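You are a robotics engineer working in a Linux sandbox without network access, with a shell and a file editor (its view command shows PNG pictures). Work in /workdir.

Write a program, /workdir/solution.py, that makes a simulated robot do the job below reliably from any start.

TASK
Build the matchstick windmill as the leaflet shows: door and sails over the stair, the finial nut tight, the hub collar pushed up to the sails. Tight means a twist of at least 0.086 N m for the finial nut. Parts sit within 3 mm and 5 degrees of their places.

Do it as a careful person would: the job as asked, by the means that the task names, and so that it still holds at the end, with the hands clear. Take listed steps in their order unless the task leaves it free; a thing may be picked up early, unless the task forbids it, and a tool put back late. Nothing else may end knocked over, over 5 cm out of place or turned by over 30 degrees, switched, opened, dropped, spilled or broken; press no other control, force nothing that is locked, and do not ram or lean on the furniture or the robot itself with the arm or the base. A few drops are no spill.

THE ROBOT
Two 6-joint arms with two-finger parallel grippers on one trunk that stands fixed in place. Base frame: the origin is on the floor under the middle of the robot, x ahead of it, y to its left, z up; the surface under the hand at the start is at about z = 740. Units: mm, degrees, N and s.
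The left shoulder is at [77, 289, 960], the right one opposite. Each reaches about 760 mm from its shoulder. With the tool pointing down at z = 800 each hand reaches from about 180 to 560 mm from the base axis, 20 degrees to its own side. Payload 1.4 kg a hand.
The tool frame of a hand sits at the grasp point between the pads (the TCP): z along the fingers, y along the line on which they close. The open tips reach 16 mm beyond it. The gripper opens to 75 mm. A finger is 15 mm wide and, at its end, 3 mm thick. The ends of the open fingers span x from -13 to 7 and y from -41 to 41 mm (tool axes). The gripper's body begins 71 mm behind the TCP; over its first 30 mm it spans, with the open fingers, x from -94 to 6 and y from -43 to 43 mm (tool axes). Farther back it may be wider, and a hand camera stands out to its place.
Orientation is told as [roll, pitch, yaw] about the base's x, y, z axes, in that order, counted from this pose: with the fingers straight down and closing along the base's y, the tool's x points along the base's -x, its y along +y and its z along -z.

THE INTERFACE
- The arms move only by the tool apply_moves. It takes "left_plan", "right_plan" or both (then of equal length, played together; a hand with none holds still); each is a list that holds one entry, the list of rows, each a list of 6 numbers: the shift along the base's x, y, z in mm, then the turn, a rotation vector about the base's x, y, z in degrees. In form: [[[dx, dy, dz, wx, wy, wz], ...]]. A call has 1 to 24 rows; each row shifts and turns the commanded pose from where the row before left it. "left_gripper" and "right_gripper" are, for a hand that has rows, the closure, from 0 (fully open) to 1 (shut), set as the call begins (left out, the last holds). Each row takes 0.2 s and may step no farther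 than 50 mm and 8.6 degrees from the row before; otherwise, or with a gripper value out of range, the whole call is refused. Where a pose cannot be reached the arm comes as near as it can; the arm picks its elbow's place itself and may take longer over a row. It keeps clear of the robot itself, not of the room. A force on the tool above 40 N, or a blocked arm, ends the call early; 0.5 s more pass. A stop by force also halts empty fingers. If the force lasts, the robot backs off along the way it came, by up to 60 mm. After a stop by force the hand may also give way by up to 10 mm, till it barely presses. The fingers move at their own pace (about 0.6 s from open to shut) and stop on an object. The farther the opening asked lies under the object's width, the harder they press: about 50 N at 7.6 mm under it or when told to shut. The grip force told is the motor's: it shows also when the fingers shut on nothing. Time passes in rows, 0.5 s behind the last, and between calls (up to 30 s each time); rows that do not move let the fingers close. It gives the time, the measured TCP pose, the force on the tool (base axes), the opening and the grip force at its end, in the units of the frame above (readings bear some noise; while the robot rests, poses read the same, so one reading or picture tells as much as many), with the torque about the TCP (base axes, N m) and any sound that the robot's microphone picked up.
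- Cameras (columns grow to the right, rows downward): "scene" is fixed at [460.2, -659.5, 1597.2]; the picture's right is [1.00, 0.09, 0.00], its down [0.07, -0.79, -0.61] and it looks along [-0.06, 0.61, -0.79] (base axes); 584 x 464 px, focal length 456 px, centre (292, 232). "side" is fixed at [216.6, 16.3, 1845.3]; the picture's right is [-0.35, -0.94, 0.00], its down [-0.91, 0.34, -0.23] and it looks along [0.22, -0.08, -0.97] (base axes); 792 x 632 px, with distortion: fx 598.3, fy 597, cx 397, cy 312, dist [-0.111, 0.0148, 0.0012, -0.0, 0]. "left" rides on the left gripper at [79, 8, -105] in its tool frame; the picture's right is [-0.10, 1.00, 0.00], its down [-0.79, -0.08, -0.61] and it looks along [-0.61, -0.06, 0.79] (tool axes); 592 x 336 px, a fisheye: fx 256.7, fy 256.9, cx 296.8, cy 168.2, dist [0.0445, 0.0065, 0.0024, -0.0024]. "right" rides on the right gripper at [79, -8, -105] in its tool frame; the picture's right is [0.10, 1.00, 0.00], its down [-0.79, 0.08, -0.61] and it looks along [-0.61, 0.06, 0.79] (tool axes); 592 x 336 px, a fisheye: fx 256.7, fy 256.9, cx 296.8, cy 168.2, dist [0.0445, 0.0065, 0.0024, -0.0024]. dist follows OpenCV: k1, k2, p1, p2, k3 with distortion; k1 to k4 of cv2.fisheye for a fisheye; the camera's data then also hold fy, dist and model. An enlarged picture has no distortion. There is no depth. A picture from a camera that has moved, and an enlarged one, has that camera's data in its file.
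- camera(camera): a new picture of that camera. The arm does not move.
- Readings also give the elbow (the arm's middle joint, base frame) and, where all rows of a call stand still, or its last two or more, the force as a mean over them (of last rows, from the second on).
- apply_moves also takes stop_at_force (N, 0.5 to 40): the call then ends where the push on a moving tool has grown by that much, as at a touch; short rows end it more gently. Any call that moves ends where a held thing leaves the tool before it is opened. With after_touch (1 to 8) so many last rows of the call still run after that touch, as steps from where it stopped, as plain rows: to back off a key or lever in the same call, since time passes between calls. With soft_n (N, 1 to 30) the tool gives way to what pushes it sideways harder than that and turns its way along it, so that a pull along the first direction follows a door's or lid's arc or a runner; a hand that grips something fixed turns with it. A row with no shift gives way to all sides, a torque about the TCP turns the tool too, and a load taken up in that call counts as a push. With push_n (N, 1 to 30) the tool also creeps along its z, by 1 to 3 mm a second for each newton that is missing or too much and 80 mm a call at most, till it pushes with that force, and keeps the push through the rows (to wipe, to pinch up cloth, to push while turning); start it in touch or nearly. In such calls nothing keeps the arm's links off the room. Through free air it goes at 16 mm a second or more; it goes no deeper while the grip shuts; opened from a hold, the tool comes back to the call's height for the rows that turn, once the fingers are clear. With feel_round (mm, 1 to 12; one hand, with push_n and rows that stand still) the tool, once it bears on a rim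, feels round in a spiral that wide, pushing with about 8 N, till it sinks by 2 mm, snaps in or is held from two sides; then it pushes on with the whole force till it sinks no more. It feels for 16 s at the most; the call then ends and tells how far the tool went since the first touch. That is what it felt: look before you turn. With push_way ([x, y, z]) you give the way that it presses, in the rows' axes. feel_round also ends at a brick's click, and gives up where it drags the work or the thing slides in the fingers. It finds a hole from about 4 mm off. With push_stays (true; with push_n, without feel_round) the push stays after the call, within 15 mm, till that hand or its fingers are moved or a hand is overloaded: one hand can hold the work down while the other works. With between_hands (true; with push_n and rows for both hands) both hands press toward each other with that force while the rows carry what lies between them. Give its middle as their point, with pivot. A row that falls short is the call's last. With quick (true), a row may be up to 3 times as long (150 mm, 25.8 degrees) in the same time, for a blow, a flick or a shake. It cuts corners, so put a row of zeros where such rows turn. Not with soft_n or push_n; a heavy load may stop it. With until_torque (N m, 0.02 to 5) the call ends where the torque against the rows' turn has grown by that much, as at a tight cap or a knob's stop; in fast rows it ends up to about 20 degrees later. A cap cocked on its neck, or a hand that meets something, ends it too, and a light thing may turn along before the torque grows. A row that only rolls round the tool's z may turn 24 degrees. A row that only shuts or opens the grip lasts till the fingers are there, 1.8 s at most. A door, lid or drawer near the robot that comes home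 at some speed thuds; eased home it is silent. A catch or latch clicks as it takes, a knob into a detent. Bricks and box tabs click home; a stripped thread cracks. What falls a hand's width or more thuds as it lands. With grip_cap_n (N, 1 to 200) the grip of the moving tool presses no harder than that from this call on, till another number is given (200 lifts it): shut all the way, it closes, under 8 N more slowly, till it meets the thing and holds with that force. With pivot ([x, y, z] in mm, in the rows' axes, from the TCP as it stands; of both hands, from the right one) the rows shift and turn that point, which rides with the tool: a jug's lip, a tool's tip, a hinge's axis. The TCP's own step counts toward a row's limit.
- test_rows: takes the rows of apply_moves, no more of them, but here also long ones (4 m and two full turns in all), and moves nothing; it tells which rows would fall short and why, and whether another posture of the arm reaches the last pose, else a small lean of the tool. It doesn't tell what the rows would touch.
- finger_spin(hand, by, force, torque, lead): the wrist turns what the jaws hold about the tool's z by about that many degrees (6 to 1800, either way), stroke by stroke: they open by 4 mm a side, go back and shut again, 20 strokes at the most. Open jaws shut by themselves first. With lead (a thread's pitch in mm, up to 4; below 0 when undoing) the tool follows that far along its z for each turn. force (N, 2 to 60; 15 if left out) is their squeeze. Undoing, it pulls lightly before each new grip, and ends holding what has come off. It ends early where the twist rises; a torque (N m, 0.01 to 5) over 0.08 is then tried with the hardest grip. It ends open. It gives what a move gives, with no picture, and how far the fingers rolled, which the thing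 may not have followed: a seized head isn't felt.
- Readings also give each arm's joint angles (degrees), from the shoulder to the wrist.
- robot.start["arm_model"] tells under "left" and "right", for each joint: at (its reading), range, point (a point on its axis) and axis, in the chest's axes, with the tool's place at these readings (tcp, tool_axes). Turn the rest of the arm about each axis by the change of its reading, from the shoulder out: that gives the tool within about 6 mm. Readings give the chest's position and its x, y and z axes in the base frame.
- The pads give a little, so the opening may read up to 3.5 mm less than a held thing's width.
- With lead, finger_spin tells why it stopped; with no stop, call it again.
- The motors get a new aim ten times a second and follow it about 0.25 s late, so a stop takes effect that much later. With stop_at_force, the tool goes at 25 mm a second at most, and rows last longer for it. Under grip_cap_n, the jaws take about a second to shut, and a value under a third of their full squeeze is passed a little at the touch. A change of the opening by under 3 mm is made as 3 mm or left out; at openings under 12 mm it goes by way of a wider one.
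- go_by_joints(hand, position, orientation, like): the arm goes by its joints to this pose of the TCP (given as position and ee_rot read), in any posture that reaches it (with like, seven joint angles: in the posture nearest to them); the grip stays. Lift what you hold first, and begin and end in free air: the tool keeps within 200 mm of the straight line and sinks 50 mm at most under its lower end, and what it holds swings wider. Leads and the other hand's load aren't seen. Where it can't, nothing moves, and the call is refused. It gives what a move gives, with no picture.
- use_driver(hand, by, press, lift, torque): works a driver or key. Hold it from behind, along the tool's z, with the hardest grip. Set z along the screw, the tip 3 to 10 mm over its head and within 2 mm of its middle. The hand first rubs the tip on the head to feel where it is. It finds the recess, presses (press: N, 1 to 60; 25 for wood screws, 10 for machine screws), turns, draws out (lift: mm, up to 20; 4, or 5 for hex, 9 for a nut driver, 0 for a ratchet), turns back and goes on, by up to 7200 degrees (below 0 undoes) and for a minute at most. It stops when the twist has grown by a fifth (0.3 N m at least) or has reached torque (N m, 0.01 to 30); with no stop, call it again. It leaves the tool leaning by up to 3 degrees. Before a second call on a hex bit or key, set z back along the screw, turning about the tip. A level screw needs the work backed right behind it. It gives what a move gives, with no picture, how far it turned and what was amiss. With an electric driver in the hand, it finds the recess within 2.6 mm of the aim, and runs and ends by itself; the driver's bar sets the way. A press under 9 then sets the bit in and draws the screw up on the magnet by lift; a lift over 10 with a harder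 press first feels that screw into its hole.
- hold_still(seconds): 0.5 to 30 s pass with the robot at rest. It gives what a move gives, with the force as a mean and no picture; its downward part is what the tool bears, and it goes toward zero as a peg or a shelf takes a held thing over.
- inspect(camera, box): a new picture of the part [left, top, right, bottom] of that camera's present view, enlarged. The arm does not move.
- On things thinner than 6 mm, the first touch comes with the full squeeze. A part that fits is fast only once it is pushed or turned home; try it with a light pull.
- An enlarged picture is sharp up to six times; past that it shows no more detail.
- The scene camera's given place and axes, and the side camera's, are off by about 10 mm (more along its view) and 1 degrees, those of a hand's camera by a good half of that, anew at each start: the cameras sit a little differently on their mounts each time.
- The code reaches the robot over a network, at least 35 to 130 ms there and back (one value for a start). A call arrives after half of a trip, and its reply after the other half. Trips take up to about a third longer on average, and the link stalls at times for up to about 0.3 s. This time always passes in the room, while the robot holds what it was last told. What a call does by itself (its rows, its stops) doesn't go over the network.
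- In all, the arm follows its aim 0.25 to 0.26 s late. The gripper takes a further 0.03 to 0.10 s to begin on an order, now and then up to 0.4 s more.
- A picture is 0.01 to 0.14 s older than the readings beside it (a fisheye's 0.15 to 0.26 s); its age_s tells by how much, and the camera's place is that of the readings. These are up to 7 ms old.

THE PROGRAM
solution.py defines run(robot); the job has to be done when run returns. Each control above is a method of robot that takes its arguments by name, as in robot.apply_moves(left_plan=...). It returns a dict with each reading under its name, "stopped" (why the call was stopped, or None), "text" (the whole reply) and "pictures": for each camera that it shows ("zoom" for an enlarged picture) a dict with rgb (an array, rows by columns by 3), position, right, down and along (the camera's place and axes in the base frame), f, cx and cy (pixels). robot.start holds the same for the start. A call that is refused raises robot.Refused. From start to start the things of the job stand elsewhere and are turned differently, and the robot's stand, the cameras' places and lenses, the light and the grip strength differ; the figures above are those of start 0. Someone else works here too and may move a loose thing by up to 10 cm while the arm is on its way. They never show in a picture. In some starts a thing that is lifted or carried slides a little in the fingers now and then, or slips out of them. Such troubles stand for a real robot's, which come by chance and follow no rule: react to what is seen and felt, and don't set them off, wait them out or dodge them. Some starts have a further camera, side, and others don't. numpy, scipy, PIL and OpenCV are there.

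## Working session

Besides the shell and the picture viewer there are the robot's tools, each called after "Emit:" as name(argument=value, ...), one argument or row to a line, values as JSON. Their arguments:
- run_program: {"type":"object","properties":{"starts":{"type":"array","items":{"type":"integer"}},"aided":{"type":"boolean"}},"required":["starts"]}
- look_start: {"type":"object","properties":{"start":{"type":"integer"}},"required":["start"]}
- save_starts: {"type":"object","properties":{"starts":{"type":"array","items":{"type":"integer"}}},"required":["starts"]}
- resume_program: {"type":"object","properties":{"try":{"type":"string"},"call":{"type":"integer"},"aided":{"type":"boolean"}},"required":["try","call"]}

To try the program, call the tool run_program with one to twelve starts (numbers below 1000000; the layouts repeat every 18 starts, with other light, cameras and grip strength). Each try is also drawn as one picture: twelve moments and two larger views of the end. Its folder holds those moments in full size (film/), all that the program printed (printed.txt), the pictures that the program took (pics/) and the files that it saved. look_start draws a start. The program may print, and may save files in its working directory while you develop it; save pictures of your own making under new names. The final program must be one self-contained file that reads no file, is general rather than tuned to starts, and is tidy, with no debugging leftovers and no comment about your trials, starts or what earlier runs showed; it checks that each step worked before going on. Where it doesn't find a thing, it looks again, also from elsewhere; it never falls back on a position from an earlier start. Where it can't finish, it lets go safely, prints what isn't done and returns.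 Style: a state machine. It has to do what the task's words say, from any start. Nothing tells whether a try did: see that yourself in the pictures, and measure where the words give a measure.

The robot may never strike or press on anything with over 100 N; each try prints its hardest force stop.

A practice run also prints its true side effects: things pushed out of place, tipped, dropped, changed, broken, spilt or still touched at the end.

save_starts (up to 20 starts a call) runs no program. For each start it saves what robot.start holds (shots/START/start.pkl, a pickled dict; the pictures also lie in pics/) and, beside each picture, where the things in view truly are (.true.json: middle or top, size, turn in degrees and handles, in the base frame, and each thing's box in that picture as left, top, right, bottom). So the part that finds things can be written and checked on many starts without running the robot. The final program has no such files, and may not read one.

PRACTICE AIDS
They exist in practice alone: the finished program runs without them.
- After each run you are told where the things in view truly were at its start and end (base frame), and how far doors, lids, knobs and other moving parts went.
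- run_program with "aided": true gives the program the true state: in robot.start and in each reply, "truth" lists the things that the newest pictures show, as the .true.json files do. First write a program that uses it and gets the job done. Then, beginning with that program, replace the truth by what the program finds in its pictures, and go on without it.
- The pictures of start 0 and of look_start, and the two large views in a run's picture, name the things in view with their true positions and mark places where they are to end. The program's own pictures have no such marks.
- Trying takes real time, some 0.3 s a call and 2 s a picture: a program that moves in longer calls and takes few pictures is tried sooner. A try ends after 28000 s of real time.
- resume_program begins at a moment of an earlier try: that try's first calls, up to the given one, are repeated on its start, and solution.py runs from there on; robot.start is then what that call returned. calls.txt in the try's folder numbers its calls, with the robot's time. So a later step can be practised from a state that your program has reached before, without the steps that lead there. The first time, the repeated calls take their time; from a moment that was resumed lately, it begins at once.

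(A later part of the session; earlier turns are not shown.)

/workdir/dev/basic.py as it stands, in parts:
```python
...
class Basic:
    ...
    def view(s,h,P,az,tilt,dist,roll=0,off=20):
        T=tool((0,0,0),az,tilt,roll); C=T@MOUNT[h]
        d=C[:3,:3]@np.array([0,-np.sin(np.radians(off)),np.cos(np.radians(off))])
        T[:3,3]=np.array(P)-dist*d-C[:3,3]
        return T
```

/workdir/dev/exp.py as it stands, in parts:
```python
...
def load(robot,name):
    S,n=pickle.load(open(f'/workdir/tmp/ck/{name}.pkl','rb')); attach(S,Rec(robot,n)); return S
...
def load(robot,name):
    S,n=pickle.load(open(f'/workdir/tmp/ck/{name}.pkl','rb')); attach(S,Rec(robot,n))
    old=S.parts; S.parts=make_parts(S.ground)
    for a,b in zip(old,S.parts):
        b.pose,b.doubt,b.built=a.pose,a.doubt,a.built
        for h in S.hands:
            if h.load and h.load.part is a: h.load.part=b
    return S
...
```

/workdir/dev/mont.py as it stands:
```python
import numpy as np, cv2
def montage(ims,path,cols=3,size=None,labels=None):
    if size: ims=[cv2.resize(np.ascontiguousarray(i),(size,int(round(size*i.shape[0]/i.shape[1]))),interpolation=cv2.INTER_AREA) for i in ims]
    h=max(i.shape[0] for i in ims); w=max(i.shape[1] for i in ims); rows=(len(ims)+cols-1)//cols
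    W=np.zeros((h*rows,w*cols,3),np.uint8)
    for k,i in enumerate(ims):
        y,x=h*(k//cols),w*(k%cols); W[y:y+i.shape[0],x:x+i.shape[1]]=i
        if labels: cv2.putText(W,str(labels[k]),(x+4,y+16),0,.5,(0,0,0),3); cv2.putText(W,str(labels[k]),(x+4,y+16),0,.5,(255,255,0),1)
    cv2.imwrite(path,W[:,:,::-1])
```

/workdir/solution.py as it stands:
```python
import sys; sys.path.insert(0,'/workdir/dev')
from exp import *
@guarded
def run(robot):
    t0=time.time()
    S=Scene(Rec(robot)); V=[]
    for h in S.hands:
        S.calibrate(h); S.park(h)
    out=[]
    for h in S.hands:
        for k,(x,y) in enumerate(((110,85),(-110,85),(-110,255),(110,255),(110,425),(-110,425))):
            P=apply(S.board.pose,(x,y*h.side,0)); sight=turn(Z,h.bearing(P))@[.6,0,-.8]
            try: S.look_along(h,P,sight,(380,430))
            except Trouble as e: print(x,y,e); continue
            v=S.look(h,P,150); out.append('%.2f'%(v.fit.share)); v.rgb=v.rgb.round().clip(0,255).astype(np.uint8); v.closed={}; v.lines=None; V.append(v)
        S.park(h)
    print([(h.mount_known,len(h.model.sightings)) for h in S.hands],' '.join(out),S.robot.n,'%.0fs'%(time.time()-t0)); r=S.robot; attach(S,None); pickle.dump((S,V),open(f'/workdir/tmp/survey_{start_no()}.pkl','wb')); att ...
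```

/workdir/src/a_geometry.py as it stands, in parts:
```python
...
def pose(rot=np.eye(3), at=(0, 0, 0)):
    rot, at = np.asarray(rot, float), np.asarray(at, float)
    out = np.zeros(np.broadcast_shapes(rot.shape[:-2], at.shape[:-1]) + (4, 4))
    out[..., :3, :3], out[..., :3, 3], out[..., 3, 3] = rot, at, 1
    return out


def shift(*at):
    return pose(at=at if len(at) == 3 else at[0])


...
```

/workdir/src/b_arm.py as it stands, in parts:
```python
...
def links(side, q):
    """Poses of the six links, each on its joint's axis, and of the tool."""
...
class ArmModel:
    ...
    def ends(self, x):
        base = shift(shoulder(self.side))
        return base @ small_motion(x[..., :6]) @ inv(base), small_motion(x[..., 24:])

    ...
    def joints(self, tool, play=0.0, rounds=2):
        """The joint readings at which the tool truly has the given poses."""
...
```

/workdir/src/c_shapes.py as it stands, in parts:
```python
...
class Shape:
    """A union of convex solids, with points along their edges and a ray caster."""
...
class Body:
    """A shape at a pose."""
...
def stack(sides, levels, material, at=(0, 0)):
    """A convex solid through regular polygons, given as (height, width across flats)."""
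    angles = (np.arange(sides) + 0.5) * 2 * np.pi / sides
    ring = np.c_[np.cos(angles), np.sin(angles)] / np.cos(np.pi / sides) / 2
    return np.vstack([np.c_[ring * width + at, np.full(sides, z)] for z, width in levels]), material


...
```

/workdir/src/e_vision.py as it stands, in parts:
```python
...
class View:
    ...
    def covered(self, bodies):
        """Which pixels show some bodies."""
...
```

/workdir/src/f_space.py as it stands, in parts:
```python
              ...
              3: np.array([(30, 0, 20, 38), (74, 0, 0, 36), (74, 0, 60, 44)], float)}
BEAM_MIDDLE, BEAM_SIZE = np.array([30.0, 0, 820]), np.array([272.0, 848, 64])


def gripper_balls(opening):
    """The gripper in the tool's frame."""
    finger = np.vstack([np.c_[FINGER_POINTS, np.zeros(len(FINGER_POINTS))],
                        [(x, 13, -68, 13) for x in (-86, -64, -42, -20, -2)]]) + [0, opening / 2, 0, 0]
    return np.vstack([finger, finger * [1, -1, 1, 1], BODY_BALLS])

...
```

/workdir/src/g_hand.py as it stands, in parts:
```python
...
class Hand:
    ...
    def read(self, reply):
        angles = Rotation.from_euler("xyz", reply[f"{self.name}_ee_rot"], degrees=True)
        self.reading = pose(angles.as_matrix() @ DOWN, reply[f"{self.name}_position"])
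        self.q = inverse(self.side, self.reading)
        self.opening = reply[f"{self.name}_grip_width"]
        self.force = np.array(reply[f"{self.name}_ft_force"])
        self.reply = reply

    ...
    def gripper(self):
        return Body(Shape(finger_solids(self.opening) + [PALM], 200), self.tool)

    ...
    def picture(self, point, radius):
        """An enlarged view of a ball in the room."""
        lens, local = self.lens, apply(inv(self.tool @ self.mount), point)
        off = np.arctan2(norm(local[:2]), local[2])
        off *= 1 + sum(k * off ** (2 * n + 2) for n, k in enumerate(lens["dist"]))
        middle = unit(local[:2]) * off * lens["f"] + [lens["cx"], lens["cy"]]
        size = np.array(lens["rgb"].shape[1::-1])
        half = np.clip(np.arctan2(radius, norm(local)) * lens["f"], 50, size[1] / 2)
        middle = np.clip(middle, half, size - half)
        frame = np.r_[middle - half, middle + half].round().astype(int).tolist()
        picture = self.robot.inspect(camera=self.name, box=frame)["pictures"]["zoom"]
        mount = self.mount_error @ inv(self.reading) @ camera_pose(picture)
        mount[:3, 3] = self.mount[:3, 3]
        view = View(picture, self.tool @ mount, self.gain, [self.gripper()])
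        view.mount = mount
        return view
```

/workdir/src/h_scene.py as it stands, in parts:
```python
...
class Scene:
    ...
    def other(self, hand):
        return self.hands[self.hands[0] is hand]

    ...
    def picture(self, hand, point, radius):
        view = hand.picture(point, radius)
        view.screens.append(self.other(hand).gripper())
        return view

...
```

View /workdir/tmp/a.png

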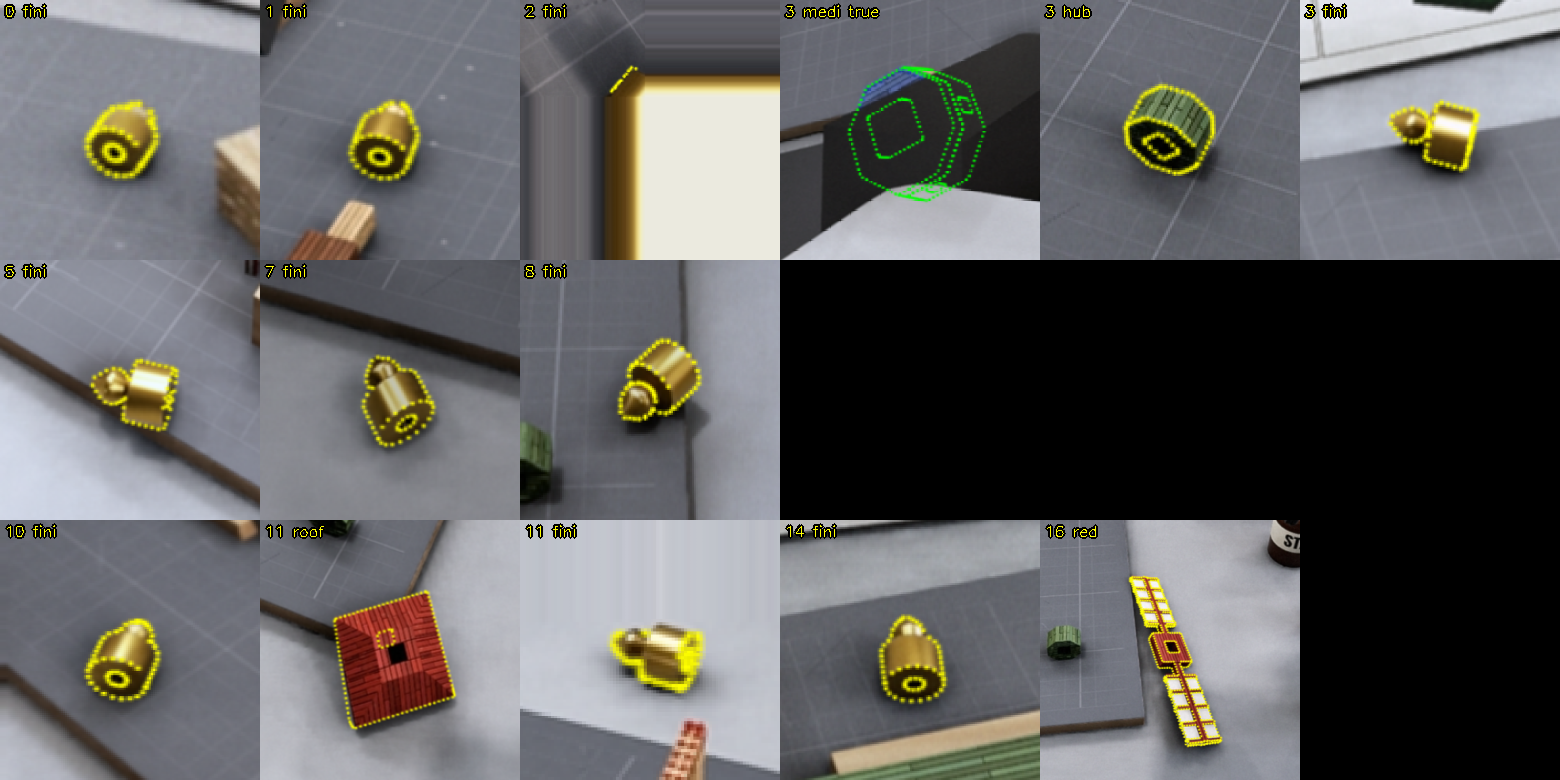

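```bash
cd /workdir; ls runs/031_start0 runs/032_start0 | head -30; for r in 030 031 032; do echo "--- $r"; cat runs/${r}_start0/solution.py 2>/dev/null | tail -42; done; tail -c 1500 runs/032_start0/printed.txt
```

```text
runs/031_start0:
calls.txt
film
film.png
fini_left0.png
fini_left1.png
pics
printed.txt
s11.png
s15.png
s19.png
s23.png
s3.png
s7.png
solution.py

runs/032_start0:
calls.txt
film
film.png
pics
printed.txt
solution.py
--- 030
import sys; sys.path.insert(0,'/workdir/dev')
from exp import *
@guarded
def run(robot):
    S=load(robot,'028_start0_nut'); h=S.hands[1]; p=S.parts[8]; head=p.parent
    c=p.goal()[:3,3]; S.travel(h,about(c,turn(Z,60*DEG))@h.tool)
    for k in range(4):
        h.glide(nut_upright(h,p,18)@inv(h.load.pose),3); both(S,h,'nut_h',quiet=True); g=p.goal()[:3,3]
        j,rate,rest=h.line_up(h.load.pose[:3,3],g+10*Z,-Z); a=(h.tool@h.load.pose)[:3,3]-g
        c=rest.copy(); c[j]=h.q[j]+rate*(a[2]-4)+np.sign(rate)*FRICTION[j]*1.3
        h.run(list(np.linspace(rest,c,5))+[c]); print('J',j+1,a); nut_state(S,h,'p%d'%k)
        if (h.tool@h.load.pose)[2,3]-g[2]<9.2: break
    save(S,'nut_pecked')
    up=(h.tool@h.load.pose)[2,3]-p.goal()[2,3]-2
    for k in range(3):
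        T=nut_upright(h,p,up)@inv(h.load.pose); c=p.goal()[:3,3]
        h.follow(h.joints_along(np.array([about(c,turn(Z,-a*DEG))@T for a in range(3,25,3)]))); nut_state(S,h,'t%d'%k)
    save(S,'nut_on')
    h.grip(34); h.run([h.command]*3); p.pose=h.tool@h.load.pose; h.load=None; h.glide(h.tool@shift(0,0,-25)); check(S,p); save(S,'nut_left')
--- 031
import sys; sys.path.insert(0,'/workdir/dev')
from exp import *
@guarded
def run(robot):
    S=load(robot,'030_start0_nut_left'); p=S.parts[8]; head=p.parent; S.robot.quiet=False
    for q in (head,S.parts[7]): q.pose=about(head.pose[:3,3],turn(Z,-10*DEG))@q.pose
    check(S,p); c=p.pose[:3,3]
    for h in S.hands: print(h.name,[(l,np.round(np.array(stroke_range(h,c,l*DEG) or (0,0))/DEG).tolist()) for l in (20,30,35,40,45,50,60)])
    h,o=S.hands; lean=40*DEG; lo,hi=stroke_range(h,c,lean); S.park(o)
    S.travel(h,nut_tool(c,hi,lean)@shift(0,0,-30)); h.grip(36); S.watch(o,c); h.glide(nut_tool(c,hi,lean)); save(S,'strokes')
    for k in range(30):
        a=gap(nut_tool(c,hi,lean),h.tool); h.grip(0,grip_cap_n=12); h.run([h.command]*2); w=h.opening; m0=h.reply['left_moment'][2]
        try: h.follow(h.joints_along(nut_tool(c,np.arange(hi,lo,-4*DEG)[1:],lean)),until_torque=0.1); stop=0
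        except Trouble as e: stop=1
        print(k,'start',a[:3].round(1),'end',gap(nut_tool(c,lo,lean),h.tool)[:3].round(1),w,m0,h.reply['left_moment'][2],((h.command-h.q)/DEG)[4:].round(1),end=' ')
        if stop: h.reset()
        h.grip(36)
        if stop or k%4==3:
            v=S.look(o,c,50); f,g=fit_together([p,head],[spread(2,1),spread(1,2)],[v],S.standing([p,head]),3); p.pose,head.pose=f.pose,g.pose; c=p.pose[:3,3]; print('up %.1f'%(c[2]-p.goal()[2,3]),round(f.share,2),end=''); overlay(v,[p,head],S.standing([p,head]),'s%d'%k)
        print()
        if stop: break
        h.follow(h.joints_along(nut_tool(c,np.linspace(lo,hi,14)[1:],lean)))
    save(S,'tight')
--- 032
import sys; sys.path.insert(0,'/workdir/dev')
from exp import *
@guarded
def run(robot):
    S=load(robot,'031_start0_tight'); p=S.parts[8]; head=p.parent; h,o=S.hands; c=p.pose[:3,3]; lean=40*DEG
    def tr():
        S.picture(o,c,50); T={t['name']:t for t in S.robot.last['truth']}
        return 'nut-head %.0f head %.0f'%((T['finial nut']['yaw']-T['mill head']['yaw']+180)%360-180,T['mill head']['yaw'])
    print(tr())
    for cap,tq in ((12,.1),(12,.1),(12,.15),(25,.15),(25,.2),(25,.3),(50,.4),(50,.6)):
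        H=np.arctan2(h.tool[1,2],h.tool[0,2]); h.follow(h.joints_along(nut_tool(c,np.linspace(H,15*DEG,10)[1:],lean)))
        h.grip(0,grip_cap_n=cap); h.run([h.command]*2); f=h.reply['left_grasp_force']
        try: h.follow(h.joints_along(nut_tool(c,np.radians(np.arange(13,-75,-2.)),lean)),until_torque=tq); stop=0
        except Trouble as e: stop=1
        print(cap,tq,f,'stop',stop,'turned %.0f'%(15-np.arctan2(h.tool[1,2],h.tool[0,2])/DEG),h.reply['left_moment'],tr())
        if stop: h.reset()
        h.grip(36)
nut-head -52 head -106
  <541 apply_moves> stopped in row 13 (left hand): the torque grew by the amount asked; the commanded pose is now the measured one
12 0.1 9.8 stop 1 turned 25 [0.0, 0.01, 0.01] nut-head -53 head -113
  <548 apply_moves> stopped in row 13 (left hand): the torque grew by the amount asked; the commanded pose is now the measured one
12 0.1 8.4 stop 1 turned 25 [-0.03, -0.04, 0.04] nut-head -53 head -113
  <556 apply_moves> stopped in row 3 (left hand): the held thing left the tool; the commanded pose is now the measured one
12 0.15 9.1 stop 1 turned 55 [0.02, -0.01, 0.03] nut-head -56 head -95
  <563 apply_moves> stopped in row 18 (left hand): the torque grew by the amount asked; the commanded pose is now the measured one
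25 0.15 20.8 stop 1 turned 36 [-0.03, -0.05, 0.11] nut-head -58 head -117
  <570 apply_moves> stopped in row 23 (left hand): the torque grew by the amount asked; the commanded pose is now the measured one
25 0.2 22.5 stop 1 turned 45 [0.03, 0.04, 0.12] nut-head -62 head -121
  <578 apply_moves> stopped in row 20 (left hand): the held thing left the tool; the commanded pose is now the measured one
25 0.3 22.1 stop 1 turned 89 [0.0, 0.01, -0.01] nut-head -65 head -92
50 0.4 50.5 stop 0 turned 87 [0.02, -0.07, 0.34] nut-head -84 head -126
50 0.6 49.7 stop 0 turned 87 [0.01, -0.06, 0.46] nut-head -91 head -129
```

```bash
cd /workdir && export OMP_NUM_THREADS=1 OPENBLAS_NUM_THREADS=1 && cat > /tmp/ed.py <<'E'
def sub(f,a,b,c=1):
    f='/workdir/'+f; s=open(f).read(); assert a in s,(f,a[:60]); open(f,'w').write(s.replace(a,b,c))
def between(f,a,b,new):
    f='/workdir/'+f; s=open(f).read(); i=s.index(a); j=s.index(b,i+1) if b else len(s); open(f,'w').write(s[:i]+new+s[j:])
E
cp /tmp/ed.py dev/ed.py; python3 - <<'E'
import sys; sys.path.insert(0,'dev')
from ed import *
sub('src/f_space.py','''BEAM_MIDDLE, BEAM_SIZE = np.array([30.0, 0, 820]), np.array([272.0, 848, 64])
''','''BEAM_MIDDLE, BEAM_SIZE = np.array([30.0, 0, 820]), np.array([272.0, 848, 64])
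# The beam that bears the arms, and the links by their numbers, as far as they may block a camera's view.
BEAM = Shape([box(*BEAM_SIZE + 14, BLACK)], 200)
LINK_SHAPES = {1: Shape([box(104, 104, (-110, 310), BLACK)], 200),
               2: Shape([box((-45, 285), 86, (-30, 100), BLACK)], 200),
               3: Shape([box((0, 120), 90, (-40, 105), BLACK)], 200),
               6: Shape([box((0, 104), 44, (-135, -95), BLACK)], 200)}
''')
sub('src/g_hand.py','''    # Moves
''','''    def arm(self, q=None):
        """The beam and the arm's links, from the shoulder out."""
        stand, frames = self.model.ends(self.model.x)[0], links(self.side, self.q if q is None else q)
        return [Body(BEAM, stand @ shift(BEAM_MIDDLE))] + [Body(s, stand @ frames[k]) for k, s in LINK_SHAPES.items()]

    # Moves
''')
sub('src/g_hand.py','[self.gripper()])','[self.gripper(), *self.arm()[:2]])')
sub('src/h_scene.py','view.screens.append(self.other(hand).gripper())','view.screens += [self.other(hand).gripper(), *self.other(hand).arm()[1:]]')
E
cat > dev/t17.py <<'E'
from exp import *
from mont import *
ims=[]
for i in (3,14,2):
    S,V=pickle.load(open(f'/workdir/tmp/survey_{i}.pkl','rb'))
    for k in (1,2,7,8):
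        v=V[k]; h=S.hands[k//6]; q=h.model.joints(v.pose@inv(v.mount)); im=v.rgb.copy(); m=v.covered(h.arm(q)[:2]).astype(np.uint8)
        cv2.drawContours(im,cv2.findContours(m,cv2.RETR_LIST,cv2.CHAIN_APPROX_NONE)[0],-1,(255,255,0),2); ims.append(im[::-1,::-1].copy())
montage(ims,'/workdir/tmp/a.png',4,300)
E
python3 dev/t17.py
```

```text
(no output)
```

View /workdir/tmp/a.png

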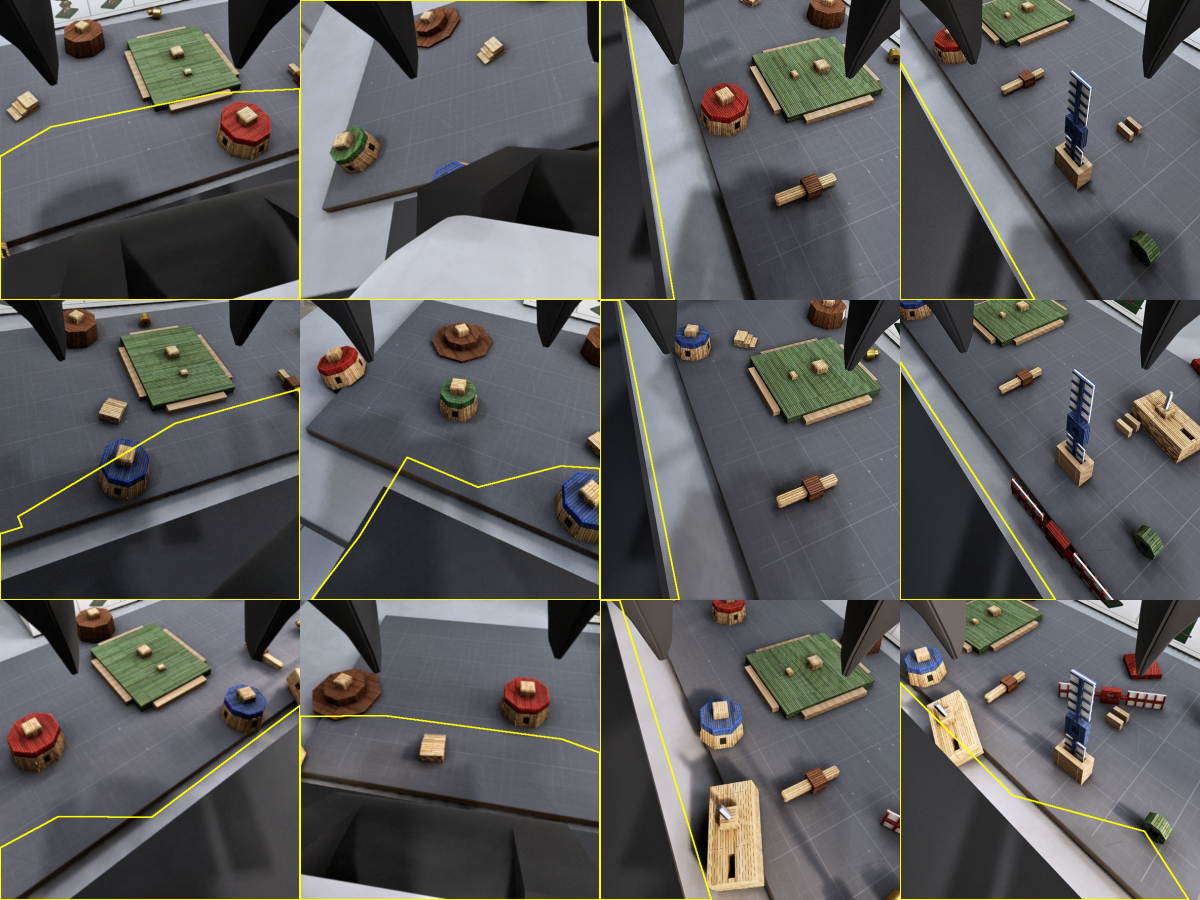

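```bash
cd /workdir && export OMP_NUM_THREADS=1 OPENBLAS_NUM_THREADS=1 && python3 - <<'E'
import sys; sys.path.insert(0,'dev')
from ed import *
sub('src/f_space.py','''LINK_SHAPES = {1: Shape([box(104, 104, (-110, 310), BLACK)], 200),
''','''LINK_SHAPES = {0: Shape([stack(8, [(-110, 96), (30, 96)], BLACK)], 200),
               1: Shape([stack(8, [(-30, 76), (300, 76)], BLACK)], 200),
''')
sub('src/g_hand.py','*self.arm()[:2]]','*self.arm()[:3]]')
sub('dev/t17.py','[:2]).astype','[:3]).astype')
E
python3 dev/t17.py
```

```text
(no output)
```

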